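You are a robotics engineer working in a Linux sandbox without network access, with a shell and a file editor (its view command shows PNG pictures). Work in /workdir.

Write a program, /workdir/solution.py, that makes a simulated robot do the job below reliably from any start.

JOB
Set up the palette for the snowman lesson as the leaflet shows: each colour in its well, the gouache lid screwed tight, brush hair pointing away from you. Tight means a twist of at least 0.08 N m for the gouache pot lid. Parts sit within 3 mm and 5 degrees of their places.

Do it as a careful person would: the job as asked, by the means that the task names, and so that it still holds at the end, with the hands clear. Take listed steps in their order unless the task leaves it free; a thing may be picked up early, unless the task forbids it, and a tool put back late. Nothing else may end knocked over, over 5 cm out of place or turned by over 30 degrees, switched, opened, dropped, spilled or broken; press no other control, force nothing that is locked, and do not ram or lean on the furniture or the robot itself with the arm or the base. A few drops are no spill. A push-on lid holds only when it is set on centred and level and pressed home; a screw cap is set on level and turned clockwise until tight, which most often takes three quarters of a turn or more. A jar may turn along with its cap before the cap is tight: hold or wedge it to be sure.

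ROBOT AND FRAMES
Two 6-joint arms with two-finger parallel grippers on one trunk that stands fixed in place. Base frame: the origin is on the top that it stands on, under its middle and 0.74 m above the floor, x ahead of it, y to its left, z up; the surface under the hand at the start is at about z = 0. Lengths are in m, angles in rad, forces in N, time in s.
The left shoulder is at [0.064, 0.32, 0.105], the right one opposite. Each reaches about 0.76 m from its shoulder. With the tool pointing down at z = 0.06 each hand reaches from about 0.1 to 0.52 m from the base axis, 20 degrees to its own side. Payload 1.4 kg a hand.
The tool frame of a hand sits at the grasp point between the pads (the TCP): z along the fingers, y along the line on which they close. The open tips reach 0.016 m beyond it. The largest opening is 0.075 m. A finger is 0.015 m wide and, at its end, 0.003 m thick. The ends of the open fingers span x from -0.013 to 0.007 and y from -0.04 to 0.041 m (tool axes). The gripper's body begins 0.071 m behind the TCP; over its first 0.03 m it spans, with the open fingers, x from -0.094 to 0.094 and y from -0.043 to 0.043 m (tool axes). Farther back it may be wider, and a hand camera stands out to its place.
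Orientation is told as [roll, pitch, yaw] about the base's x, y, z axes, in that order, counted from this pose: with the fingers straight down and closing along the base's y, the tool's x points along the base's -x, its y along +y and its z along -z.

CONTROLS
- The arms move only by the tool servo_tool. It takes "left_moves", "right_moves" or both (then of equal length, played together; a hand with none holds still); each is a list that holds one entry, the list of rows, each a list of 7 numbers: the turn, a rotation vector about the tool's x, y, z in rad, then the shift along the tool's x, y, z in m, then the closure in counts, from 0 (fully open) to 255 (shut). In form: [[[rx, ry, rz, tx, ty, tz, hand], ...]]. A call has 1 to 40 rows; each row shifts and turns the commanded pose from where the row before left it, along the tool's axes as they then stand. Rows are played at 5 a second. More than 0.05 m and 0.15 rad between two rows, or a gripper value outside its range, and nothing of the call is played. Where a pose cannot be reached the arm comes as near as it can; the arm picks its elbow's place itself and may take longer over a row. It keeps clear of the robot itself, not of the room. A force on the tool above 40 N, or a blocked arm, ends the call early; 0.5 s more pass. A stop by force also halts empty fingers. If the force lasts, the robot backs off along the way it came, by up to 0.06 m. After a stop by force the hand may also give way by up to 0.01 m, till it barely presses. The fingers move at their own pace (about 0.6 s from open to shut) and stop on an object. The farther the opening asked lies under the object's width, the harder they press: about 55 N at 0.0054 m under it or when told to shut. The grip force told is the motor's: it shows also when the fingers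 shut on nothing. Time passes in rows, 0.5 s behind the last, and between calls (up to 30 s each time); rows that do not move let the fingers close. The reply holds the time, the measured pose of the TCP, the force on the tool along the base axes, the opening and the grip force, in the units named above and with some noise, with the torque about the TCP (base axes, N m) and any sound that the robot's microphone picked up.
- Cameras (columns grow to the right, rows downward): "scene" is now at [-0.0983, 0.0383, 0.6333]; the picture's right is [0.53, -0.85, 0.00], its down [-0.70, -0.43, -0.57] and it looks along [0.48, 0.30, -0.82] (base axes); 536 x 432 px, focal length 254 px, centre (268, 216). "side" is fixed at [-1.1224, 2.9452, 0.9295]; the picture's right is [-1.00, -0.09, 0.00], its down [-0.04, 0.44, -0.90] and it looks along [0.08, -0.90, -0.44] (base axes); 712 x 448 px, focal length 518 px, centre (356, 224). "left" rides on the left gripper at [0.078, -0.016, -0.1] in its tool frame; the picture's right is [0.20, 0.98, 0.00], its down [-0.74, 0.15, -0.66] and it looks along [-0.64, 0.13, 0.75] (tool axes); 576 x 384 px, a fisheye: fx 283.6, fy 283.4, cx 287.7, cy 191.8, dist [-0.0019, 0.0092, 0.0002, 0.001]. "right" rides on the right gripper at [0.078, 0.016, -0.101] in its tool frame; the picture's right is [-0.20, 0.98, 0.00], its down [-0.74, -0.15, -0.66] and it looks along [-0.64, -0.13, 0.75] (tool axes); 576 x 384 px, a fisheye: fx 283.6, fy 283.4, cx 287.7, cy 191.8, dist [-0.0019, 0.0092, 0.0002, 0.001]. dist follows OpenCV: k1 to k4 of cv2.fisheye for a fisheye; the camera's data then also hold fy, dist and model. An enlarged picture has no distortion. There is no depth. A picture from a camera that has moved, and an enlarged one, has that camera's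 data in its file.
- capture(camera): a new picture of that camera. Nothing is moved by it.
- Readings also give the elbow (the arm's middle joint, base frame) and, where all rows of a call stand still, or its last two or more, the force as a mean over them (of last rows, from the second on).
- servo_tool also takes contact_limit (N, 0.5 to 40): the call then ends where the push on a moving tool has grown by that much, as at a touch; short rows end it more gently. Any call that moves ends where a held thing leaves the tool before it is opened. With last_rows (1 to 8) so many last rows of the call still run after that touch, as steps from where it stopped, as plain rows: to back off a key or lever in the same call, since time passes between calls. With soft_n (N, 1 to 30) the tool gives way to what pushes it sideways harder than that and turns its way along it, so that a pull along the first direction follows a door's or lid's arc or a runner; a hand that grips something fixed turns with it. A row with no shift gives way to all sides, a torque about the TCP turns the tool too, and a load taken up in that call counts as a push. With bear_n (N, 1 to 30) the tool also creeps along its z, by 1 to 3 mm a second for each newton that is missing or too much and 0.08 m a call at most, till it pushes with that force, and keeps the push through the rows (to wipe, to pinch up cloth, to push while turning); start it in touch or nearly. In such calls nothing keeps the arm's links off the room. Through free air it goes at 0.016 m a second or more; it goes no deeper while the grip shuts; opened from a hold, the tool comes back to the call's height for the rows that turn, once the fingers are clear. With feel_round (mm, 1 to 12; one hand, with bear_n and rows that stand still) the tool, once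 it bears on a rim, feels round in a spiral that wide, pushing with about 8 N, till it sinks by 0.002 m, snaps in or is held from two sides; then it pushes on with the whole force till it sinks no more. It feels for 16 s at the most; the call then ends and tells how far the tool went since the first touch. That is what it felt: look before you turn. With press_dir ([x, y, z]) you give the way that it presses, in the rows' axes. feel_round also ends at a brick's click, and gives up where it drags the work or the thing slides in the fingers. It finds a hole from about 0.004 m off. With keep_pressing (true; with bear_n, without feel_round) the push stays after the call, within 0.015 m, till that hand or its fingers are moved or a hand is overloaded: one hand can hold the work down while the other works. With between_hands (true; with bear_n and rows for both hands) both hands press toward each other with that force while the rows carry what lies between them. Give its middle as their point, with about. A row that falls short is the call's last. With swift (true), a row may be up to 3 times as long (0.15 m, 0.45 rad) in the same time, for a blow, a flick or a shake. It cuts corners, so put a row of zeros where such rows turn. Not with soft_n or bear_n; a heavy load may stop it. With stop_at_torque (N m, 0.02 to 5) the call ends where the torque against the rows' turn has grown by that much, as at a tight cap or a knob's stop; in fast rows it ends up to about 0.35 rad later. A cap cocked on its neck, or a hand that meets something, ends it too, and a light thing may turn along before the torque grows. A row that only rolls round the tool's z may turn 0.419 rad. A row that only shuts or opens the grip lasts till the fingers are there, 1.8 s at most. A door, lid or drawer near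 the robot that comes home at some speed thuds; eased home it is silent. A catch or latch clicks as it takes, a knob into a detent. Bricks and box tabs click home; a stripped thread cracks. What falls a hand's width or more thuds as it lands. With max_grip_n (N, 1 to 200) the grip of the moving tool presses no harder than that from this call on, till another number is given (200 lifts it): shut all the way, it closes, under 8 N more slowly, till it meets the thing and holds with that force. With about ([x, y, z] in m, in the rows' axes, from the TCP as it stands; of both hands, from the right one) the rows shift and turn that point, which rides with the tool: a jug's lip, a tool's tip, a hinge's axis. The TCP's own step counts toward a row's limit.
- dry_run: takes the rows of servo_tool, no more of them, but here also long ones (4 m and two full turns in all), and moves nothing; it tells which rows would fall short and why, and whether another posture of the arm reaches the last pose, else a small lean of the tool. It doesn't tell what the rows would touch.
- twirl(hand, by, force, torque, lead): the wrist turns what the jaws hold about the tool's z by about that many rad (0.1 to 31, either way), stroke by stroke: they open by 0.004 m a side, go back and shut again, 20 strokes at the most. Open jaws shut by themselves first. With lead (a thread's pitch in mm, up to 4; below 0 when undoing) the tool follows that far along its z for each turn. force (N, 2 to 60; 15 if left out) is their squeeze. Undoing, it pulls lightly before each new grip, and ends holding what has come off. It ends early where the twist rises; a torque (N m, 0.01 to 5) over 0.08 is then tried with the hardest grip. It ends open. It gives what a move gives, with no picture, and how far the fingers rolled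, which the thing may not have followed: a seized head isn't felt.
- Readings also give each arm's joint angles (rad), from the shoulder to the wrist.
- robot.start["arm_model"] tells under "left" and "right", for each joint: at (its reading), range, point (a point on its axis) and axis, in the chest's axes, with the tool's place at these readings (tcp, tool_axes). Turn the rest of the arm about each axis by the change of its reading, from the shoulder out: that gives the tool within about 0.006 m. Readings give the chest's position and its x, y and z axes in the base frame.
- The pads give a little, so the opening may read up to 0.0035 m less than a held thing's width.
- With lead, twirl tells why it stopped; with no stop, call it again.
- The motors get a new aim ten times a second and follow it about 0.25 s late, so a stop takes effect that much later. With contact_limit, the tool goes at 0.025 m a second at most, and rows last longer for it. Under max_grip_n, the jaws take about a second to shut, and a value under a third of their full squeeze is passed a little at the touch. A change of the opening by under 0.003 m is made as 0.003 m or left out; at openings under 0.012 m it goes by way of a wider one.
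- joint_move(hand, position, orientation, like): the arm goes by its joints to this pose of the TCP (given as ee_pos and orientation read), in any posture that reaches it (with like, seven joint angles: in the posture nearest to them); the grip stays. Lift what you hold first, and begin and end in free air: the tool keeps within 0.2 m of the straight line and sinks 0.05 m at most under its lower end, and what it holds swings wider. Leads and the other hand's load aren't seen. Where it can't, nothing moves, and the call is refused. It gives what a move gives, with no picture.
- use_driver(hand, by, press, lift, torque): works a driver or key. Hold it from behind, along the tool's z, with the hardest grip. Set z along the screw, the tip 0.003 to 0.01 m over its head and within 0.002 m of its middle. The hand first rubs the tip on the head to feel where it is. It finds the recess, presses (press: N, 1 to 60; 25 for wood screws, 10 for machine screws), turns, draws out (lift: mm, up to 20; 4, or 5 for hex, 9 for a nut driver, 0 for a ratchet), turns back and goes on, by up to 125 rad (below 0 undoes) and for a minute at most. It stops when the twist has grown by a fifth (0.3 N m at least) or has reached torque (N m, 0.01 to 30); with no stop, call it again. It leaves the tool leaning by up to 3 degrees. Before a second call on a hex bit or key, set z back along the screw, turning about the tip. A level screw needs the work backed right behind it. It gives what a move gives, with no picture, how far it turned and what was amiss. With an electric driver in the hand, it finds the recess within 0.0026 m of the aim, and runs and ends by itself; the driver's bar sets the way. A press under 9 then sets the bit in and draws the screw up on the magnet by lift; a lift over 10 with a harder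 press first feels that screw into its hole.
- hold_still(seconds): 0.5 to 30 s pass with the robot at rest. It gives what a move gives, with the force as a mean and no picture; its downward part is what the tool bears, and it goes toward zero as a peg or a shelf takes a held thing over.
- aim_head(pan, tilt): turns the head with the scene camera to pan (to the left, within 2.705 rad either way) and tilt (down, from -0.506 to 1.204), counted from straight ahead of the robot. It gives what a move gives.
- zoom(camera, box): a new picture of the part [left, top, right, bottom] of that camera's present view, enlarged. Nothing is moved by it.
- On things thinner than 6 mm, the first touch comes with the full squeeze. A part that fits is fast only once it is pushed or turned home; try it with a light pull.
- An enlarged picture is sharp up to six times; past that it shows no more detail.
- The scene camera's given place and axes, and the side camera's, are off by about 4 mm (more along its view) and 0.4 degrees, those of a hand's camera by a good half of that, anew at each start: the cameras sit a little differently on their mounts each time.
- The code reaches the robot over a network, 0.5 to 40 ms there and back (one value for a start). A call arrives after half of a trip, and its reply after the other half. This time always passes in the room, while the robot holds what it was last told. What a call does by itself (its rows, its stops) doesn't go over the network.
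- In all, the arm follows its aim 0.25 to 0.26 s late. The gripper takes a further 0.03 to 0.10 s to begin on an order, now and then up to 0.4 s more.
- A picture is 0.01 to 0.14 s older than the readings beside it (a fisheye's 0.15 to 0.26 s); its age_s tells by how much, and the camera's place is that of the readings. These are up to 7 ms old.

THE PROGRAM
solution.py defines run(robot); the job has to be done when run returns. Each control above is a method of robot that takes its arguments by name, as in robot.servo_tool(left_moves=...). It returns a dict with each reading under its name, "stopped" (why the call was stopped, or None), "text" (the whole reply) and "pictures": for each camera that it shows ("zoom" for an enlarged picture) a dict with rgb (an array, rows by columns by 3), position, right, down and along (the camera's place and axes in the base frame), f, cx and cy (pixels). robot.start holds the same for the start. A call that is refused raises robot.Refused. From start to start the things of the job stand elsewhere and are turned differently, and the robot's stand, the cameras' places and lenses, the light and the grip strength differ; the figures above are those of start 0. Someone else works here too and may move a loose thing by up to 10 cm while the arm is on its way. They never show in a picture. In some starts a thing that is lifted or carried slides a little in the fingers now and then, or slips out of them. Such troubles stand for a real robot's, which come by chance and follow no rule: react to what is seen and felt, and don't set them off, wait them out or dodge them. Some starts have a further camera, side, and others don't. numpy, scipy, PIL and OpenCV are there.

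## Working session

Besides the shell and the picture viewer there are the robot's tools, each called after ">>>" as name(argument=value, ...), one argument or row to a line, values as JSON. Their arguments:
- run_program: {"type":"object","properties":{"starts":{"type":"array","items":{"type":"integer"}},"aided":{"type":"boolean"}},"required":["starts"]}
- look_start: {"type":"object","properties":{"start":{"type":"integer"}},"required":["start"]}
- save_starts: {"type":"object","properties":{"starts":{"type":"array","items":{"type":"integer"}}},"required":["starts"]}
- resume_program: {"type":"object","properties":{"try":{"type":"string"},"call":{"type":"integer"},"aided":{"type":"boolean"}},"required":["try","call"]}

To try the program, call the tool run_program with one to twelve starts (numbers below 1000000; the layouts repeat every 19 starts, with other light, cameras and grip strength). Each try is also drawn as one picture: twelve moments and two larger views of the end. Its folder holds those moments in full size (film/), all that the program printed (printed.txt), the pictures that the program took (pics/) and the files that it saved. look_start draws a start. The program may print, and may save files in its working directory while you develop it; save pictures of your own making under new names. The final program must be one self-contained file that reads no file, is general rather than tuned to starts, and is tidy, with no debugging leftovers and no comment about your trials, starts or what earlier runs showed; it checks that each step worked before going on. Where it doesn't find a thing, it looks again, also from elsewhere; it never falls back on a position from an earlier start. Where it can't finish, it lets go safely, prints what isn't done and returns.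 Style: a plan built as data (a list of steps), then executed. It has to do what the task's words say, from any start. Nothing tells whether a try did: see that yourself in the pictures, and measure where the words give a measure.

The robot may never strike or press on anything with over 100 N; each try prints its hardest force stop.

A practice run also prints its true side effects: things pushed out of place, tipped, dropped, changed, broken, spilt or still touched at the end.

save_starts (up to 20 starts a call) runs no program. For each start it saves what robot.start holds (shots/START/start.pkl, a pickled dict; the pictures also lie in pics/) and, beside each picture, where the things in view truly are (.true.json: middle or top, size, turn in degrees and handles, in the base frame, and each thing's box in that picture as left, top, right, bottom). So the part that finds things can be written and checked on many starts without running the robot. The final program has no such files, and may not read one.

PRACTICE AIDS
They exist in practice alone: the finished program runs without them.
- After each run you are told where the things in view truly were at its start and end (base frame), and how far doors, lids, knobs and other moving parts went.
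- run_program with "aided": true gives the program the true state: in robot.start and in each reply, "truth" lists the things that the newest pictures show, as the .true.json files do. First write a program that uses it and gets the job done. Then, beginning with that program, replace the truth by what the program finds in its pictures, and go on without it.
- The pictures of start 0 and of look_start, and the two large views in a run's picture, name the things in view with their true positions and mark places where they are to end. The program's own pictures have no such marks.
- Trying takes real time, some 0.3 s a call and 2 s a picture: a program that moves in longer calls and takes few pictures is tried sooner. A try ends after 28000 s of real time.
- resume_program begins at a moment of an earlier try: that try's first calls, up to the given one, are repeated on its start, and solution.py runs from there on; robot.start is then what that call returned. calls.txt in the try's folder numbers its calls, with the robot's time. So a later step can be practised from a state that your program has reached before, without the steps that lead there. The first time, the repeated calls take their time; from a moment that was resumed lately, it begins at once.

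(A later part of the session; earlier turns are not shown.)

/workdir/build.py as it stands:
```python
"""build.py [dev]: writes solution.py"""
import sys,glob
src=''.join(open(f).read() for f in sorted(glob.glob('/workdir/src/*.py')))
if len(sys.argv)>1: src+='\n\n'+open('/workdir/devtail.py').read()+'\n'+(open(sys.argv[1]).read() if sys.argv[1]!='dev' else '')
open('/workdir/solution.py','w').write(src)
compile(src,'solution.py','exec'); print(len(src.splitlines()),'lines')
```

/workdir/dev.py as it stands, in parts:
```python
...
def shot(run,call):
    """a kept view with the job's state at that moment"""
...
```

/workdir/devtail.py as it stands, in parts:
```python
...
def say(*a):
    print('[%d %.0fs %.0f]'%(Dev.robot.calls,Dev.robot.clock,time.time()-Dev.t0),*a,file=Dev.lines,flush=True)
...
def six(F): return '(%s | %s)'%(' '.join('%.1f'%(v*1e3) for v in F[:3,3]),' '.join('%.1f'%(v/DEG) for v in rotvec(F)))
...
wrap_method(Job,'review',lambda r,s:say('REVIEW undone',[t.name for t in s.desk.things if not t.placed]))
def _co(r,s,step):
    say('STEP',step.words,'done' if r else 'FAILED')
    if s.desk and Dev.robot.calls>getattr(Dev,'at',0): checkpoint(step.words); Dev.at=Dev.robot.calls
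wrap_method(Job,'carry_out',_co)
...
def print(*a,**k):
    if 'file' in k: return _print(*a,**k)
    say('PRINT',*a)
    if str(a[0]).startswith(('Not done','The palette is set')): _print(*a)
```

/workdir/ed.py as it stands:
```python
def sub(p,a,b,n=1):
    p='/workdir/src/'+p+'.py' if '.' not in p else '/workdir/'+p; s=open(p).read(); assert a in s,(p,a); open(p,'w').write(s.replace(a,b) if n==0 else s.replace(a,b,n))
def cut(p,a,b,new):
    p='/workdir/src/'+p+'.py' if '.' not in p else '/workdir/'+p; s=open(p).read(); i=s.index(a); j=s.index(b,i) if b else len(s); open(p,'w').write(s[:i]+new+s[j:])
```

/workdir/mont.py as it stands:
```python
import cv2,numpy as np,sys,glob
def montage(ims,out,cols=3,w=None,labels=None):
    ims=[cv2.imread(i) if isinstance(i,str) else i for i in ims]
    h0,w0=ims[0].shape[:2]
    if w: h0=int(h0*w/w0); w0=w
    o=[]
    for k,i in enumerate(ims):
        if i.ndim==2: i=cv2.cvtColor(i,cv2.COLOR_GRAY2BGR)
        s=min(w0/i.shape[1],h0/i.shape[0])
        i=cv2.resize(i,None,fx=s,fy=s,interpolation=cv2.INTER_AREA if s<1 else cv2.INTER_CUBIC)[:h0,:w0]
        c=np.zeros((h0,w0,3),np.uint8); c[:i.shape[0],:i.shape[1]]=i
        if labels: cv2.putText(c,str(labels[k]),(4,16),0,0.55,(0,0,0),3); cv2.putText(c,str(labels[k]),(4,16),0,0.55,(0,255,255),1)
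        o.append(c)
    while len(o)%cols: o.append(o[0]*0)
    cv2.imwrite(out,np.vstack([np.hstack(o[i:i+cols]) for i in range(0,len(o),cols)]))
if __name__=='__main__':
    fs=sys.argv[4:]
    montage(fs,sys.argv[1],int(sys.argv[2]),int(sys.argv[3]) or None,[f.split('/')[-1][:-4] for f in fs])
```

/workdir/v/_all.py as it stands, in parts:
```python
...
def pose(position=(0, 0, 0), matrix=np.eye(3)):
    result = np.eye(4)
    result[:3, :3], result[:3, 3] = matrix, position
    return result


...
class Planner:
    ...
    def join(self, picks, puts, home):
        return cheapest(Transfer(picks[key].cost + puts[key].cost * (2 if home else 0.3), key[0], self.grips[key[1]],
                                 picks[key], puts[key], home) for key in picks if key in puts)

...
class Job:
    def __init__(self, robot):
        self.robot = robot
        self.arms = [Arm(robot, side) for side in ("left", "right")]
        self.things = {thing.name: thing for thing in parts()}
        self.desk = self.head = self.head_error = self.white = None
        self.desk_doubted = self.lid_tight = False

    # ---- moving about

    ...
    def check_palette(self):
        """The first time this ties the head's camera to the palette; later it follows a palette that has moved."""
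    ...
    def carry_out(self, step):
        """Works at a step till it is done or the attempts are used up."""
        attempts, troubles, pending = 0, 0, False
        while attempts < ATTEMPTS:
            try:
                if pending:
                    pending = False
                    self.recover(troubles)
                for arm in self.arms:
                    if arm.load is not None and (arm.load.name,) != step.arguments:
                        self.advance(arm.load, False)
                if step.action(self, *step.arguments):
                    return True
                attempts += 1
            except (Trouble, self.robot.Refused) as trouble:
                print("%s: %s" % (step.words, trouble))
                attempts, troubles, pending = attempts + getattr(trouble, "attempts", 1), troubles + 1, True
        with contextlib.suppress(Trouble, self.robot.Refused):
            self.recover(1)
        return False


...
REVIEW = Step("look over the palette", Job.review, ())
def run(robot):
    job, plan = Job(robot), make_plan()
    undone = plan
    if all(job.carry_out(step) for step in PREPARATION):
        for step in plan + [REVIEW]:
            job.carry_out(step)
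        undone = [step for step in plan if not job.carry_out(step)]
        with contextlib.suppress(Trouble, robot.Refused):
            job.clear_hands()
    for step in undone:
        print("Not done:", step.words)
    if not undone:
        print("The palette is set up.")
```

```bash
cd /workdir; export OMP_NUM_THREADS=1; grep -E "nudge|TROUBLE" runs/030_start127/trace.txt | cut -c1-160; time python t14.py > v/t14.txt; cat v/t14.txt | python -c "
import sys,re
for l in sys.stdin:
    w=l.split(); print(w[0],w[1],' '.join(x for x in w[2:-1] if '!' in x or 'NONE' in x or '~' in x or '*' in x),w[-1])"
```

```text
[286 470s 594] nudge rose pan ('left', np.float64(1.36), array([62., 36.,  0.]), '(10.5 -187.0 24.0 | 150.8 44.5 -17.6)')
[305 533s 666] nudged to (97.2 -140.1 2.9 | 1.4 1.7 26.0)
0 0 rose:l0/0* 28s
1 0 blac:l37/40*!2.0~>l0/0 16s
2 -0.4  17s
3 -0.4 pot:r17/10*!1.9 21s
4 0  8s
5 -0.5  19s
6 0 oran:l0/0* 13s
7 -0.1 rose:l4/30*!2.2>l0/0 16s
8 -0.4 turq:l8/10*>r0/0 coba:l11/30*!2.0>r0/0 22s
9 -0.1 viol:l4/20* 14s
10 -0.5  18s
11 -0.4  23s
12 -0.5  19s
13 -0.6 rose:NONE 23s
14 -0.4 lemo:l17/0*>r0/0 pot:l17/10*!2.2>r0/0 27s
15 -0.35 leaf:l13/20*!1.9>l10/10 rose:l15/10* 23s
16 -0.5  14s
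17 -0.4  18s
18 -0.5  16s
real	5m55.892s
user	5m54.325s
sys	0m0.187s
```

```bash
cd /workdir; cat src/a_geometry.py src/c_shapes.py
```

```text
"""Sets up the watercolour palette as the leaflet shows.

The head camera surveys the desk; the hand cameras then fit edge models of the
palette and of each part, which steers every grasp and every insertion.
Poses are 4 x 4 matrices in the base frame, lengths are in m, angles in rad.
"""
import contextlib
import copy
import functools
import itertools
from collections import namedtuple

import cv2
import numpy as np
from numpy.lib.stride_tricks import sliding_window_view
from numpy.linalg import inv, norm
from scipy.optimize import least_squares, linear_sum_assignment
from scipy.spatial.transform import Rotation

# ---------------------------------------------------------------- geometry

X, Y, Z = np.eye(3)
FINGERS_DOWN = np.diag([-1.0, 1.0, -1.0])
MM = 0.001
DEG = np.pi / 180


class Trouble(Exception):
    """A step did not work out; it uses up this many of the step's attempts."""

    def __init__(self, words, attempts=1):
        super().__init__(words)
        self.attempts = attempts


def rot(vector):
    return cv2.Rodrigues(np.asarray(vector, float))[0]


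def rotvec(matrix):
    return Rotation.from_matrix(matrix[:3, :3]).as_rotvec()


def grid(*axes):
    return np.stack(np.meshgrid(*axes, indexing="ij"), -1).reshape(-1, len(axes))


def pose(position=(0, 0, 0), matrix=np.eye(3)):
    result = np.eye(4)
    result[:3, :3], result[:3, 3] = matrix, position
    return result


def turned(vector):
    return pose(matrix=rot(vector))


def twist(six):
    return pose(six[:3], rot(six[3:]))


def untwist(frame):
    return np.r_[frame[:3, 3], rotvec(frame)]


def apply(frame, points):
    return np.asarray(points, float) @ frame[:3, :3].T + frame[:3, 3]


def raised(frame, height):
    return pose(height * Z) @ frame


def wrap(angle):
    return (angle + np.pi) % (2 * np.pi) - np.pi


def unit(vectors):
    return vectors / (norm(vectors, axis=-1, keepdims=True) + 1e-12)


def tilt_of(frame):
    return np.arccos(np.clip(frame[2, 2], -1, 1))


def yaw_of(frame):
    return np.arctan2(frame[1, 0] - frame[0, 1], frame[0, 0] + frame[1, 1])


def gap(first, second):
    """Distance and angle between two poses."""
    return norm(first[:3, 3] - second[:3, 3]), norm(rotvec(first[:3, :3].T @ second[:3, :3]))


def between(first, second, share):
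    turn = rotvec(first[:3, :3].T @ second[:3, :3])
    return pose(first[:3, 3] + share * (second[:3, 3] - first[:3, 3]), first[:3, :3] @ rot(share * turn))


def rigid(columns):
    left, _, right = np.linalg.svd(np.array(columns, float).T)
    return left @ right


# -------------------------------------------------------------------- shapes
# The palette's frame lies in the middle of its top face, x away from the robot.
# A part's frame lies in the middle of its underside.

BOARD_TOP, PALETTE_TOP, WELL_DEPTH, POST_TOP = 0.009, 0.023, 0.009, 0.023
BRUSH_AXIS, POT_SHOULDER, POT_NECK = 0.02, 0.0305, 0.0139
LID_RADIUS, LID_HEIGHT, HANDLE_RADIUS = 0.0172, 0.0135, 0.0054
PALETTE_HALF = np.array([0.1, 0.195])
PAN_WELLS = ([(x, 0.085) for x in (0.072, 0.024, -0.024, -0.072)]
             + [(x, y) for x in (0.072, -0.072) for y in (0.030, -0.014, -0.058, -0.102)])
DISH_WELL, POT_WELL, DIPPER_WELL = (0, -0.036), (-0.055, -0.157), (0.050, -0.157)
SIDES = (X, Y, -X, -Y)

PALETTE_EDGES = np.concatenate(
    [rectangle(NOWHERE, PALETTE_HALF[0] * X, PALETTE_HALF[1] * Y, 1, step=5 * MM),
     rectangle(np.r_[DISH_WELL, 0], 0.0288 * X, 0.0758 * Y, -1, corner=2 * MM, step=4 * MM),
     rectangle(np.r_[POT_WELL, 0], 0.0188 * X, 0.0188 * Y, -1, corner=2 * MM, step=3 * MM),
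     circle(np.r_[DIPPER_WELL, 0], 0.0258, -1, count=48)]
    + [rectangle(np.r_[well, 0], 0.0178 * X, 0.0178 * Y, -1, corner=2 * MM, step=3.5 * MM) for well in PAN_WELLS])


def palette_edges(eye):
    return PALETTE_EDGES


def near_sides(eye, half):
    return tuple(bool(eye @ side > abs(side[:2]) @ half) for side in SIDES)


def along(side, offset, height, length, dark, face=NOWHERE):
    """A level edge on one side of a box."""
    middle, run = offset * side + height * Z, length * np.cross(Z, side)
    return line(middle - run, middle + run, dark, face)


def label(side, offset, half_width, bottom, top):
    return rectangle(offset * side + (bottom + top) / 2 * Z, half_width * np.cross(Z, side), (top - bottom) / 2 * Z,
                     -1, side, 1 * MM)


@functools.lru_cache(None)
def pan_aspect(nears, open_side, underside, lit):
    parts = []
    for side, near in zip(SIDES, nears):
        if near:
            parts.append(label(side, 0.017, 0.0137, 0.0081, 0.0199))
        if near != underside:
            parts.append(along(side, 0.0166 if underside else 0.0161, 0, 0.013, side * lit, side * near))
        if open_side:
            parts.append(along(side, 0.0157, 0.022, 0.013, -side))
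        if near != open_side:
            parts.append(along(side, 0.017, 0.022, 0.013, NOWHERE))
    return np.concatenate(parts)


def pan_edges(eye):
    return pan_aspect(near_sides(eye, (0.016, 0.016)), bool(eye[2] - 0.022 > 0.15 * norm(eye)), bool(eye[2] < 0),
                      bool(eye[2] > 0.022 or norm(eye) > 0.25))


@functools.lru_cache(None)
def pot_aspect(nears):
    parts = []
    for side, near in zip(SIDES, nears):
        if near:
            parts += [label(side, 0.018, 0.0158, 0.0027, 0.025), along(side, 0.0175, 0, 0.014, side, side)]
        else:
            parts.append(along(side, 0.018, 0.0296, 0.014, NOWHERE))
    return np.concatenate(parts)


def pot_edges(eye):
    nears, towards = near_sides(eye, (0.019, 0.019)), unit(eye * [1, 1, 0])
    far_rim, near_rim = circle(0.0454 * Z, 0.0133, 0), circle(0.045 * Z, POT_NECK, 0)
    parts = [pot_aspect(nears), far_rim[far_rim[:, 0] @ towards < 0], near_rim[near_rim[:, 0] @ towards > 0],
             cylinder_sides(eye, POT_NECK, 0.035, 0.044, 0)[36:]]
    for k in range(4):
        if nears[k] != nears[k - 1]:
            core = 0.0154 * (SIDES[k] + SIDES[k - 1])
            across = np.cross(Z, unit((eye - core) * [1, 1, 0]))
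            corner = core + 0.0026 * across * np.sign(across @ core)
            parts.append(line(corner + 0.003 * Z, corner + 0.027 * Z))
    edges = np.concatenate(parts)
    points, sight = edges[:, 0], eye - edges[:, 0]
    passing = [points + sight * (level - points[:, 2:]) / (sight[:, 2:] + 1e-9) for level in (0.036, 0.04, 0.043, 0.046)]
    behind_neck = (norm(np.array(passing)[..., :2], axis=2) < POT_NECK + 0.7 * MM).any(0) & (points[:, 2] < 0.033)
    return edges[~behind_neck]


def lid_edges(eye):
    top, face = circle(LID_HEIGHT * Z, LID_RADIUS, -1, count=48), circle(LID_HEIGHT * Z, LID_RADIUS - 0.5 * MM, 0)
    towards = unit(eye * [1, 1, 0])
    return np.concatenate([cylinder_sides(eye, LID_RADIUS, 0, LID_HEIGHT, -1), top[top[:, 0] @ towards < 0.002],
                           face[face[:, 0] @ towards > 0.004]])


def dipper_edges(eye):
    return np.concatenate([circle(0.0457 * Z, 0.022, -1, count=48), circle(0.0459 * Z, 0.025, 0, count=48),
                           cylinder_sides(eye, 0.025, 0, 0.044, 0)])


# Straight stretches of the outlines of the splashes in the dish, each with the paint to its left.
DISH_FLOOR, DISH_RIM = 0.0043, 0.0207
SPLASHES = MM * np.array([
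    (-38.3, 10.2, -48.4, 6.2), (-49.4, 4.8, -48.4, 0.9), (-47.7, -3.6, -47.6, -9.7), (-34.2, -10, -24.2, -12.2),
    (-20.5, -9.2, -14.7, -5), (-17.7, 6.5, -24, 10.7), (2.7, 13, -2.9, 11.3), (9.1, 9.9, 4, 12.4), (1.6, 5.5, 8.5, 8.4),
    (-3.8, 8.2, -0.5, 5.6), (13.8, 3.8, 10.2, -1.6), (45.5, 3.9, 40.3, 8.7), (42.5, -8.7, 44.8, -1.4),
    (30.4, -13.4, 35.6, -10.6), (16, -9.5, 20.8, -12.9), (10.8, -15.6, 13.9, -12.5), (5.8, -4.9, 4.6, -10)])
SPLASH_EDGES = np.concatenate([line((x0, y0, DISH_FLOOR), (x1, y1, DISH_FLOOR), unit(np.array([y0 - y1, x1 - x0, 0])),
                                    step=1.1 * MM) for x0, y0, x1, y1 in SPLASHES])


@functools.lru_cache(None)
def dish_aspect(nears, afar):
    parts = []
    for side, near, (offset, length) in zip(SIDES, nears, ((0.0749, 0.021), (0.0278, 0.066)) * 2):
        parts.append(along(side, offset - 0.0026, DISH_RIM, length, -side * (not (near and afar))))
        if afar or not near:
            parts.append(along(side, offset, DISH_RIM, length, side))
        if near:
            parts.append(along(side, offset - 0.0008, 0, length, side * afar, side))
    return np.concatenate(parts)


def dish_edges(eye):
    floor = SPLASH_EDGES[:, 0]
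    at_rim = floor + (eye - floor) * (DISH_RIM - DISH_FLOOR) / max(eye[2] - DISH_FLOOR, MM)
    return np.concatenate([dish_aspect(near_sides(eye, (0.06, 0.03)), bool(norm(eye) > 0.35)),
                           SPLASH_EDGES[(np.abs(at_rim[:, :2]) < (0.071, 0.024)).all(1)]])


@functools.lru_cache(None)
def wash_brush_aspect(nears):
    end = 0.001 if nears[2] else 0.0085
    parts = [line([-0.0996, -0.005, end], [-0.0996, 0.005, end], X * nears[2], step=0.8 * MM)]
    parts += [line([x, -0.013, 0.009], [x, 0.013, 0.009], dark) for x, dark in ((0.0603, NOWHERE), (0.0703, -X))]
    for side, near in ((1, nears[1]), (-1, nears[3])):
        corners = np.array([[-0.097, 0.007], [0.006, 0.007], [0.036, 0.015], [0.06, 0.015]]) * [1, side]
        corners = np.c_[corners, [0.0005 if near else 0.0085] * 4]
        parts += [line(start, end, step=step * MM) for start, end, step in zip(corners, corners[1:], (5, 2.5, 4))]
    return np.concatenate(parts)


def wash_brush_edges(eye):
    return wash_brush_aspect(near_sides(eye, (0.1, 0.007)))


def round_brush_edges(eye):
    axis = HANDLE_RADIUS * Z
    towards = unit((eye - axis) * [0, 1, 1])
    across = np.cross(X, towards)
    parts = []
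    for side in (across, -across):
        for start, end, step in (((-0.095, 0.0027), (-0.072, HANDLE_RADIUS), 2.5),
                                 ((-0.072, HANDLE_RADIUS), (0.038, HANDLE_RADIUS), 6),
                                 ((0.069, 0.0049), (0.079, 0.005), 3), ((0.084, 0.0041), (0.094, 0.0008), 2.5)):
            parts.append(line(*(x * X + axis + radius * side for x, radius in (start, end)), step=step * MM))
    end = (-0.0955, 0.0027, NOWHERE) if eye[0] > -0.0955 else (-0.0955, -0.0027, X)
    for x, radius, dark in (end, (0.039, HANDLE_RADIUS, -X), (0.0668, 0.0048, X)):
        middle = x * X + axis + 0.93 * radius * towards
        parts.append(line(middle - 0.55 * radius * across, middle + 0.55 * radius * across, dark, step=abs(radius) / 8))
    return np.concatenate(parts)


# half: half length and half width. rounding: the corners' radius. period: the least turn after which it looks the
# same (0: any). pinch: where the pads take it. width: what lies between them. swatch: points that show its colour.
Kind = namedtuple("Kind", "edges half height rounding period pinch width swatch")
SPOTS = grid(*[np.linspace(-0.009, 0.009, 5)] * 2, (0,))
PAN_RIM = rectangle(0.022 * Z, 0.0163 * X, 0.0163 * Y, 0, corner=3 * MM)[:, 0]
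PAN = Kind(pan_edges, (0.017, 0.017), 0.022, 0.003, np.pi / 2, 0.0195 * Z, 0.034, SPOTS + 0.02 * Z)
POT = Kind(pot_edges, (0.018, 0.018), 0.046, 0.003, np.pi / 2, 0.024 * Z, 0.036, 0.8 * SPOTS + 0.046 * Z)
LID = Kind(lid_edges, (LID_RADIUS,) * 2, LID_HEIGHT, LID_RADIUS, 0, 0.011 * Z, 2 * LID_RADIUS, SPOTS + LID_HEIGHT * Z)
DIPPER = Kind(dipper_edges, (0.025, 0.025), 0.046, 0.025, 0, 0.036 * Z, 0.05, SPOTS + 0.046 * Z)
DISH = Kind(dish_edges, (0.075, 0.028), 0.021, 0.006, 2 * np.pi, 0.0195 * Z, 0.056, SPOTS + [-0.028, 0, 0.003])
WASH_BRUSH = Kind(wash_brush_edges, (0.1, 0.015), 0.009, 0.005, 2 * np.pi, np.array([-0.033, 0, 0.0075]), 0.014,
                  SPOTS * [4, 0.3, 0] + 0.009 * Z)
ROUND_BRUSH = Kind(round_brush_edges, (0.096, HANDLE_RADIUS), 2 * HANDLE_RADIUS, 0.005, 2 * np.pi,
                   np.array([-0.033, 0, 0.0085]), 2 * HANDLE_RADIUS, SPOTS * [4, 0.1, 0] + [-0.05, 0, HANDLE_RADIUS])


def middle_of(kind, frame):
    return apply(frame, kind.height / 2 * Z)
```

```bash
cd /workdir; export OMP_NUM_THREADS=1; cat > e41.py <<'E'
from ed import *
sub('i_job','''        self.desk_doubted = self.lid_tight = False
''','''        self.desk_doubted = self.lid_tight = False
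        self.setbacks = (Trouble, robot.Refused, ValueError, cv2.error)
''')
sub('i_job','except (Trouble, self.robot.Refused) as trouble:','except self.setbacks as trouble:')
sub('i_job','with contextlib.suppress(Trouble, self.robot.Refused):','with contextlib.suppress(*self.setbacks):')
sub('i_job','with contextlib.suppress(Trouble, robot.Refused):','with contextlib.suppress(*job.setbacks):')
E
python e41.py; python - <<'E'
s=open('devtail.py').read()
s=s.replace("def _co(r,s,step):\n","def _co(r,s,step):\n    if step is REVIEW: say('REVIEW undone',[t.name for t in s.desk.things if not t.placed])\n")
open('devtail.py','w').write(s)
E
cat > t98.py <<'E'
from dev import *
v,job=shot('028_start102',556); job.head_error=np.eye(4); job.head_view=lambda *a:v; p=job.desk.palette; job.check_palette(); print(six(inv(p)@job.desk.palette))
for d in ((0.004,0,0),(0,0.006,0),(0.03,-0.02,0)):
    v,job=shot('028_start102',17); job.head_error=np.eye(4); job.head_view=lambda *a:v; p=job.desk.palette; job.desk.palette=pose(d)@p; job.check_palette(); print(six(inv(p)@job.desk.palette))
E
python t98.py; python build.py dev
```

```text
(-0.0 0.0 0.0 | 0.0 0.0 -0.0)
(0.0 -0.0 0.0 | 0.0 0.0 -0.0)
(-0.0 0.0 0.0 | 0.0 0.0 0.0)
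(-0.0 0.0 0.0 | 0.0 0.0 0.0)
2437 lines
```

>>> run_program(
  starts=[134,136,140,141,146,147,148,150],
)

```text
start 134: the program ran to its end; ended at 853 s after 512 calls; force stops 0; side effects: none; picture: runs/031_start134/film.png
truly, at the start (base frame, m): ochre paint pan middle [0.448, 0.593, 0.02], turned 20.0 degrees; orange paint pan middle [0.028, 0.416, 0.011], turned 76.0 degrees; lemon paint pan middle [0.455, 0.652, 0.02], turned -85.0 degrees; leaf green paint pan middle [0.052, 0.546, 0.011], turned -68.0 degrees; turquoise paint pan middle [0.486, 0.535, 0.02], turned -95.0 degrees; cobalt paint pan middle [0.235, 0.61, 0.02], turned -168.0 degrees; violet paint pan middle [0.305, 0.537, 0.02], turned 86.0 degrees; grey paint pan middle [0.369, 0.701, 0.02], turned -156.0 degrees; sienna paint pan middle [0.099, 0.683, 0.011], turned 4.0 degrees; red paint pan middle [0.407, 0.516, 0.02], turned -132.0 degrees; rose paint pan middle [0.214, 0.384, 0.02], turned -158.0 degrees; black paint pan middle [0.474, 0.744, 0.017], turned 0.0 degrees; mixing dish middle [0.291, 0.015, 0.02], turned -24.0 degrees; steel dipper middle [0.472, 0.034, 0.032], turned -14.0 degrees; square gouache pot middle [0.236, 0.54, 0.032], turned -73.0 degrees; teal wash brush middle [0.349, -0.075, 0.029], turned 0.0 degrees
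truly, at the end (base frame, m): ochre paint pan middle [0.278, 0.37, 0.025], turned 0.0 degrees; orange paint pan middle [0.326, 0.37, 0.025], turned 0.0 degrees; lemon paint pan middle [0.374, 0.371, 0.025], turned -90.0 degrees; leaf green paint pan middle [0.422, 0.37, 0.025], turned -180.0 degrees; turquoise paint pan middle [0.422, 0.315, 0.025], turned -90.0 degrees; cobalt paint pan middle [0.422, 0.271, 0.025], turned 180.0 degrees; violet paint pan middle [0.422, 0.227, 0.025], turned 90.0 degrees; grey paint pan middle [0.422, 0.183, 0.025], turned 0.0 degrees; sienna paint pan middle [0.278, 0.315, 0.025], turned 90.0 degrees; red paint pan middle [0.278, 0.272, 0.025], turned -180.0 degrees; rose paint pan middle [0.278, 0.228, 0.025], turned 180.0 degrees; black paint pan middle [0.278, 0.183, 0.025], turned 180.0 degrees; mixing dish middle [0.35, 0.25, 0.025], turned -90.0 degrees; steel dipper middle [0.4, 0.128, 0.037], turned -163.0 degrees; square gouache pot middle [0.295, 0.128, 0.037], turned -180.0 degrees; teal wash brush middle [0.347, 0.456, 0.043], turned 1.0 degrees
The palette is set up.

start 136: the program ran to its end; ended at 1058 s after 602 calls; force stops 0; side effects: none; picture: runs/031_start136/film.png
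truly, at the start (base frame, m): ochre paint pan middle [0.431, 0.215, 0.02], turned -179.0 degrees; orange paint pan middle [0.31, 0.225, 0.02], turned -156.0 degrees; lemon paint pan middle [0.515, 0.302, 0.02], turned 143.0 degrees; leaf green paint pan middle [0.203, 0.174, 0.02], turned -19.0 degrees; turquoise paint pan middle [0.348, 0.34, 0.019], turned 28.0 degrees; cobalt paint pan middle [0.241, 0.238, 0.02], turned -127.0 degrees; violet paint pan middle [0.092, 0.018, 0.011], turned 50.0 degrees; grey paint pan middle [0.488, 0.174, 0.02], turned 13.0 degrees; sienna paint pan middle [0.104, 0.125, 0.011], turned 67.0 degrees; red paint pan middle [0.48, 0.112, 0.02], turned 174.0 degrees; rose paint pan middle [0.189, -0.008, 0.02], turned 146.0 degrees; black paint pan middle [0.417, 0.157, 0.02], turned -173.0 degrees; mixing dish middle [0.3, -0.385, 0.02], turned 0.0 degrees; steel dipper middle [0.457, -0.4, 0.032], turned 25.0 degrees; square gouache pot middle [0.163, 0.244, 0.028], turned -20.0 degrees; teal wash brush middle [0.349, -0.475, 0.029], turned 0.0 degrees
truly, at the end (base frame, m): ochre paint pan middle [0.278, -0.03, 0.025], turned 90.0 degrees; orange paint pan middle [0.326, -0.03, 0.025], turned 89.0 degrees; lemon paint pan middle [0.374, -0.03, 0.025], turned 90.0 degrees; leaf green paint pan middle [0.422, -0.03, 0.025], turned -90.0 degrees; turquoise paint pan middle [0.422, -0.085, 0.025], turned 180.0 degrees; cobalt paint pan middle [0.422, -0.129, 0.025], turned -90.0 degrees; violet paint pan middle [0.422, -0.173, 0.025], turned -90.0 degrees; grey paint pan middle [0.421, -0.217, 0.025], turned 90.0 degrees; sienna paint pan middle [0.278, -0.085, 0.025], turned 91.0 degrees; red paint pan middle [0.278, -0.129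, 0.025], turned -90.0 degrees; rose paint pan middle [0.278, -0.173, 0.025], turned 90.0 degrees; black paint pan middle [0.278, -0.217, 0.025], turned -179.0 degrees; mixing dish middle [0.349, -0.15, 0.025], turned -90.0 degrees; steel dipper middle [0.399, -0.273, 0.037], turned 24.0 degrees; square gouache pot middle [0.295, -0.272, 0.037], turned -89.0 degrees; teal wash brush middle [0.349, 0.056, 0.043], turned -1.0 degrees
The palette is set up.

start 140: the program ran to its end; ended at 1067 s after 608 calls; force stops 0; side effects: none; picture: runs/031_start140/film.png
truly, at the start (base frame, m): ochre paint pan middle [0.468, 0.495, 0.02], turned -26.0 degrees; orange paint pan middle [0.182, 0.233, 0.02], turned 22.0 degrees; lemon paint pan middle [0.492, 0.612, 0.02], turned 85.0 degrees; leaf green paint pan middle [0.282, 0.553, 0.02], turned 137.0 degrees; turquoise paint pan middle [0.486, 0.435, 0.02], turned -95.0 degrees; cobalt paint pan middle [0.145, 0.384, 0.011], turned 136.0 degrees; violet paint pan middle [0.358, 0.425, 0.02], turned -79.0 degrees; grey paint pan middle [0.36, 0.614, 0.02], turned 116.0 degrees; sienna paint pan middle [0.046, 0.506, 0.011], turned 138.0 degrees; red paint pan middle [0.419, 0.435, 0.02], turned -94.0 degrees; rose paint pan middle [0.17, 0.324, 0.017], turned 3.0 degrees; black paint pan middle [0.433, 0.601, 0.02], turned 96.0 degrees; mixing dish middle [0.3, -0.085, 0.02], turned 0.0 degrees; steel dipper middle [0.449, -0.068, 0.032], turned -111.0 degrees; square gouache pot middle [0.168, 0.444, 0.029], turned 116.0 degrees; teal wash brush middle [0.349, -0.175, 0.029], turned 0.0 degrees
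truly, at the end (base frame, m): ochre paint pan middle [0.278, 0.27, 0.025], turned -91.0 degrees; orange paint pan middle [0.326, 0.271, 0.025], turned 0.0 degrees; lemon paint pan middle [0.374, 0.269, 0.025], turned -90.0 degrees; leaf green paint pan middle [0.422, 0.269, 0.025], turned 90.0 degrees; turquoise paint pan middle [0.422, 0.216, 0.025], turned -90.0 degrees; cobalt paint pan middle [0.422, 0.171, 0.025], turned 90.0 degrees; violet paint pan middle [0.422, 0.127, 0.025], turned 180.0 degrees; grey paint pan middle [0.422, 0.083, 0.025], turned 0.0 degrees; sienna paint pan middle [0.278, 0.215, 0.025], turned 90.0 degrees; red paint pan middle [0.278, 0.171, 0.025], turned -90.0 degrees; rose paint pan middle [0.279, 0.128, 0.025], turned -90.0 degrees; black paint pan middle [0.279, 0.083, 0.025], turned 90.0 degrees; mixing dish middle [0.35, 0.149, 0.025], turned -90.0 degrees; steel dipper middle [0.399, 0.027, 0.037], turned -80.0 degrees; square gouache pot middle [0.295, 0.028, 0.037], turned -90.0 degrees; teal wash brush middle [0.348, 0.356, 0.043], turned 0.0 degrees
The palette is set up.

start 141: the program ran to its end; ended at 862 s after 506 calls; force stops 0; side effects: none; picture: runs/031_start141/film.png
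truly, at the start (base frame, m): ochre paint pan middle [0.405, 0.327, 0.02], turned 91.0 degrees; orange paint pan middle [0.216, -0.066, 0.02], turned -167.0 degrees; lemon paint pan middle [0.528, 0.289, 0.018], turned 66.0 degrees; leaf green paint pan middle [0.329, 0.213, 0.02], turned 116.0 degrees; turquoise paint pan middle [0.459, 0.341, 0.019], turned 37.0 degrees; cobalt paint pan middle [0.165, 0.284, 0.016], turned 22.0 degrees; violet paint pan middle [0.071, 0.147, 0.011], turned -92.0 degrees; grey paint pan middle [0.317, 0.347, 0.017], turned 166.0 degrees; sienna paint pan middle [0.386, 0.266, 0.02], turned 17.0 degrees; red paint pan middle [0.411, 0.115, 0.02], turned 176.0 degrees; rose paint pan middle [0.116, 0.013, 0.011], turned -62.0 degrees; black paint pan middle [0.456, 0.173, 0.02], turned 15.0 degrees; mixing dish middle [0.297, -0.366, 0.02], turned 174.0 degrees; steel dipper middle [0.513, -0.44, 0.032], turned -34.0 degrees; square gouache pot middle [0.23, 0.128, 0.032], turned 77.0 degrees; teal wash brush middle [0.349, -0.475, 0.029], turned 0.0 degrees
truly, at the end (base frame, m): ochre paint pan middle [0.278, -0.03, 0.025], turned 91.0 degrees; orange paint pan middle [0.326, -0.03, 0.025], turned -90.0 degrees; lemon paint pan middle [0.375, -0.03, 0.025], turned 90.0 degrees; leaf green paint pan middle [0.422, -0.03, 0.025], turned 89.0 degrees; turquoise paint pan middle [0.422, -0.085, 0.025], turned -90.0 degrees; cobalt paint pan middle [0.422, -0.129, 0.025], turned 91.0 degrees; violet paint pan middle [0.423, -0.172, 0.025], turned -180.0 degrees; grey paint pan middle [0.421, -0.217, 0.025], turned 90.0 degrees; sienna paint pan middle [0.278, -0.085, 0.025], turned 0.0 degrees; red paint pan middle [0.277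, -0.129, 0.025], turned 0.0 degrees; rose paint pan middle [0.278, -0.174, 0.025], turned 180.0 degrees; black paint pan middle [0.278, -0.217, 0.025], turned 1.0 degrees; mixing dish middle [0.35, -0.15, 0.025], turned -90.0 degrees; steel dipper middle [0.399, -0.272, 0.037], turned -34.0 degrees; square gouache pot middle [0.295, -0.272, 0.037], turned -1.0 degrees; teal wash brush middle [0.349, 0.056, 0.043], turned 0.0 degrees
The palette is set up.

start 146: the program ran to its end; ended at 1015 s after 577 calls; force stops 0; side effects: none; picture: runs/031_start146/film.png
truly, at the start (base frame, m): ochre paint pan middle [0.419, 0.003, 0.02], turned -90.0 degrees; orange paint pan middle [0.363, -0.063, 0.02], turned -92.0 degrees; lemon paint pan middle [0.486, 0.071, 0.02], turned -87.0 degrees; leaf green paint pan middle [0.309, 0.004, 0.02], turned -124.0 degrees; turquoise paint pan middle [0.504, 0.123, 0.02], turned -98.0 degrees; cobalt paint pan middle [0.126, -0.152, 0.011], turned -131.0 degrees; violet paint pan middle [0.225, 0.03, 0.02], turned -160.0 degrees; grey paint pan middle [0.498, -0.001, 0.02], turned 85.0 degrees; sienna paint pan middle [0.301, 0.082, 0.02], turned 70.0 degrees; red paint pan middle [0.437, -0.086, 0.02], turned -2.0 degrees; rose paint pan middle [0.042, -0.174, 0.011], turned -63.0 degrees; black paint pan middle [0.41, 0.087, 0.02], turned 3.0 degrees; mixing dish middle [0.3, -0.585, 0.02], turned 0.0 degrees; steel dipper middle [0.44, -0.618, 0.032], turned 85.0 degrees; square gouache pot middle [0.215, -0.098, 0.032], turned -74.0 degrees; teal wash brush middle [0.349, -0.675, 0.029], turned 0.0 degrees
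truly, at the end (base frame, m): ochre paint pan middle [0.278, -0.23, 0.025], turned -90.0 degrees; orange paint pan middle [0.326, -0.23, 0.025], turned -89.0 degrees; lemon paint pan middle [0.374, -0.23, 0.025], turned 0.0 degrees; leaf green paint pan middle [0.422, -0.23, 0.025], turned 0.0 degrees; turquoise paint pan middle [0.423, -0.285, 0.025], turned -180.0 degrees; cobalt paint pan middle [0.422, -0.329, 0.025], turned -179.0 degrees; violet paint pan middle [0.422, -0.373, 0.025], turned -179.0 degrees; grey paint pan middle [0.422, -0.417, 0.025], turned 90.0 degrees; sienna paint pan middle [0.278, -0.284, 0.025], turned 0.0 degrees; red paint pan middle [0.278, -0.329, 0.025], turned 1.0 degrees; rose paint pan middle [0.278, -0.373, 0.025], turned -90.0 degrees; black paint pan middle [0.278, -0.417, 0.025], turned 180.0 degrees; mixing dish middle [0.349, -0.35, 0.025], turned -90.0 degrees; steel dipper middle [0.4, -0.471, 0.037], turned 85.0 degrees; square gouache pot middle [0.295, -0.472, 0.037], turned -180.0 degrees; teal wash brush middle [0.349, -0.143, 0.043], turned 0.0 degrees
The palette is set up.

start 147: the program ran to its end; ended at 1078 s after 605 calls; force stops 0; side effects: none; picture: runs/031_start147/film.png
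truly, at the start (base frame, m): ochre paint pan middle [0.436, 0.252, 0.02], turned 5.0 degrees; orange paint pan middle [0.194, -0.118, 0.02], turned -27.0 degrees; lemon paint pan middle [0.504, 0.339, 0.019], turned 144.0 degrees; leaf green paint pan middle [0.358, 0.191, 0.02], turned 120.0 degrees; turquoise paint pan middle [0.486, 0.135, 0.02], turned -95.0 degrees; cobalt paint pan middle [0.199, -0.002, 0.02], turned 11.0 degrees; violet paint pan middle [0.205, 0.075, 0.02], turned 131.0 degrees; grey paint pan middle [0.418, 0.331, 0.02], turned 68.0 degrees; sienna paint pan middle [0.281, 0.189, 0.02], turned -120.0 degrees; red paint pan middle [0.419, 0.135, 0.02], turned -94.0 degrees; rose paint pan middle [0.107, 0.082, 0.011], turned 142.0 degrees; black paint pan middle [0.516, 0.257, 0.02], turned -76.0 degrees; mixing dish middle [0.3, -0.385, 0.02], turned 0.0 degrees; steel dipper middle [0.512, -0.383, 0.032], turned 80.0 degrees; square gouache pot middle [0.044, 0.175, 0.023], turned -106.0 degrees; teal wash brush middle [0.349, -0.475, 0.029], turned 0.0 degrees
truly, at the end (base frame, m): ochre paint pan middle [0.278, -0.03, 0.025], turned 91.0 degrees; orange paint pan middle [0.326, -0.03, 0.025], turned -90.0 degrees; lemon paint pan middle [0.374, -0.03, 0.025], turned 0.0 degrees; leaf green paint pan middle [0.422, -0.03, 0.025], turned 90.0 degrees; turquoise paint pan middle [0.422, -0.085, 0.025], turned 0.0 degrees; cobalt paint pan middle [0.422, -0.129, 0.025], turned 90.0 degrees; violet paint pan middle [0.422, -0.173, 0.025], turned 90.0 degrees; grey paint pan middle [0.422, -0.217, 0.025], turned -90.0 degrees; sienna paint pan middle [0.277, -0.085, 0.025], turned 180.0 degrees; red paint pan middle [0.278, -0.129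, 0.025], turned 179.0 degrees; rose paint pan middle [0.278, -0.173, 0.025], turned 90.0 degrees; black paint pan middle [0.278, -0.217, 0.025], turned 0.0 degrees; mixing dish middle [0.349, -0.151, 0.025], turned -90.0 degrees; steel dipper middle [0.399, -0.271, 0.037], turned 25.0 degrees; square gouache pot middle [0.295, -0.272, 0.037], turned -90.0 degrees; teal wash brush middle [0.35, 0.056, 0.043], turned -1.0 degrees
The palette is set up.

start 148: the program ran to its end; ended at 857 s after 514 calls; force stops 0; side effects: none; picture: runs/031_start148/film.png
truly, at the start (base frame, m): ochre paint pan middle [0.413, 0.222, 0.02], turned -15.0 degrees; orange paint pan middle [0.147, 0.052, 0.011], turned -42.0 degrees; lemon paint pan middle [0.486, 0.312, 0.02], turned -30.0 degrees; leaf green paint pan middle [0.162, 0.297, 0.016], turned 144.0 degrees; turquoise paint pan middle [0.53, 0.196, 0.017], turned 59.0 degrees; cobalt paint pan middle [0.137, 0.163, 0.011], turned -94.0 degrees; violet paint pan middle [0.232, 0.227, 0.02], turned 64.0 degrees; grey paint pan middle [0.486, 0.253, 0.02], turned -91.0 degrees; sienna paint pan middle [0.352, 0.321, 0.02], turned -85.0 degrees; red paint pan middle [0.419, 0.321, 0.02], turned 168.0 degrees; rose paint pan middle [0.168, 0.238, 0.016], turned 0.0 degrees; black paint pan middle [0.457, 0.377, 0.02], turned -148.0 degrees; mixing dish middle [0.3, -0.335, 0.02], turned 0.0 degrees; steel dipper middle [0.493, -0.332, 0.032], turned -145.0 degrees; square gouache pot middle [0.085, 0.081, 0.023], turned 115.0 degrees; teal wash brush middle [0.349, -0.425, 0.029], turned 0.0 degrees
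truly, at the end (base frame, m): ochre paint pan middle [0.278, 0.02, 0.025], turned -89.0 degrees; orange paint pan middle [0.326, 0.02, 0.025], turned 91.0 degrees; lemon paint pan middle [0.374, 0.02, 0.025], turned -90.0 degrees; leaf green paint pan middle [0.422, 0.02, 0.025], turned -179.0 degrees; turquoise paint pan middle [0.421, -0.035, 0.025], turned -90.0 degrees; cobalt paint pan middle [0.422, -0.079, 0.025], turned 179.0 degrees; violet paint pan middle [0.423, -0.123, 0.025], turned 0.0 degrees; grey paint pan middle [0.422, -0.167, 0.025], turned 90.0 degrees; sienna paint pan middle [0.278, -0.035, 0.025], turned -90.0 degrees; red paint pan middle [0.278, -0.079, 0.025], turned 91.0 degrees; rose paint pan middle [0.278, -0.124, 0.025], turned -90.0 degrees; black paint pan middle [0.278, -0.168, 0.025], turned 180.0 degrees; mixing dish middle [0.35, -0.1, 0.025], turned -90.0 degrees; steel dipper middle [0.399, -0.221, 0.037], turned -114.0 degrees; square gouache pot middle [0.295, -0.222, 0.037], turned -89.0 degrees; teal wash brush middle [0.349, 0.106, 0.043], turned 0.0 degrees
The palette is set up.

start 150: the program ran to its end; ended at 849 s after 508 calls; force stops 0; side effects: none; picture: runs/031_start150/film.png
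truly, at the start (base frame, m): ochre paint pan middle [0.319, 0.325, 0.02], turned 31.0 degrees; orange paint pan middle [0.142, 0.131, 0.011], turned 156.0 degrees; lemon paint pan middle [0.397, 0.333, 0.02], turned 20.0 degrees; leaf green paint pan middle [0.252, 0.145, 0.02], turned -66.0 degrees; turquoise paint pan middle [0.487, 0.164, 0.02], turned -5.0 degrees; cobalt paint pan middle [0.338, 0.164, 0.02], turned 155.0 degrees; violet paint pan middle [0.207, 0.021, 0.02], turned -34.0 degrees; grey paint pan middle [0.487, 0.292, 0.02], turned -166.0 degrees; sienna paint pan middle [0.352, 0.271, 0.02], turned -85.0 degrees; red paint pan middle [0.419, 0.135, 0.02], turned -94.0 degrees; rose paint pan middle [0.285, 0.203, 0.02], turned -88.0 degrees; black paint pan middle [0.427, 0.221, 0.02], turned -28.0 degrees; mixing dish middle [0.3, -0.385, 0.02], turned 0.0 degrees; steel dipper middle [0.505, -0.406, 0.032], turned 140.0 degrees; square gouache pot middle [0.124, 0.027, 0.023], turned -139.0 degrees; teal wash brush middle [0.349, -0.475, 0.029], turned 0.0 degrees
truly, at the end (base frame, m): ochre paint pan middle [0.278, -0.03, 0.025], turned 1.0 degrees; orange paint pan middle [0.326, -0.03, 0.025], turned -179.0 degrees; lemon paint pan middle [0.374, -0.03, 0.025], turned 0.0 degrees; leaf green paint pan middle [0.422, -0.03, 0.025], turned -90.0 degrees; turquoise paint pan middle [0.422, -0.085, 0.025], turned 179.0 degrees; cobalt paint pan middle [0.422, -0.13, 0.025], turned -180.0 degrees; violet paint pan middle [0.422, -0.173, 0.025], turned -90.0 degrees; grey paint pan middle [0.422, -0.217, 0.025], turned -90.0 degrees; sienna paint pan middle [0.277, -0.086, 0.025], turned -90.0 degrees; red paint pan middle [0.278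, -0.129, 0.025], turned 0.0 degrees; rose paint pan middle [0.278, -0.173, 0.025], turned -90.0 degrees; black paint pan middle [0.278, -0.217, 0.025], turned -90.0 degrees; mixing dish middle [0.35, -0.15, 0.025], turned -90.0 degrees; steel dipper middle [0.4, -0.272, 0.037], turned 139.0 degrees; square gouache pot middle [0.295, -0.272, 0.037], turned -178.0 degrees; teal wash brush middle [0.349, 0.056, 0.043], turned 0.0 degrees
The palette is set up.
```

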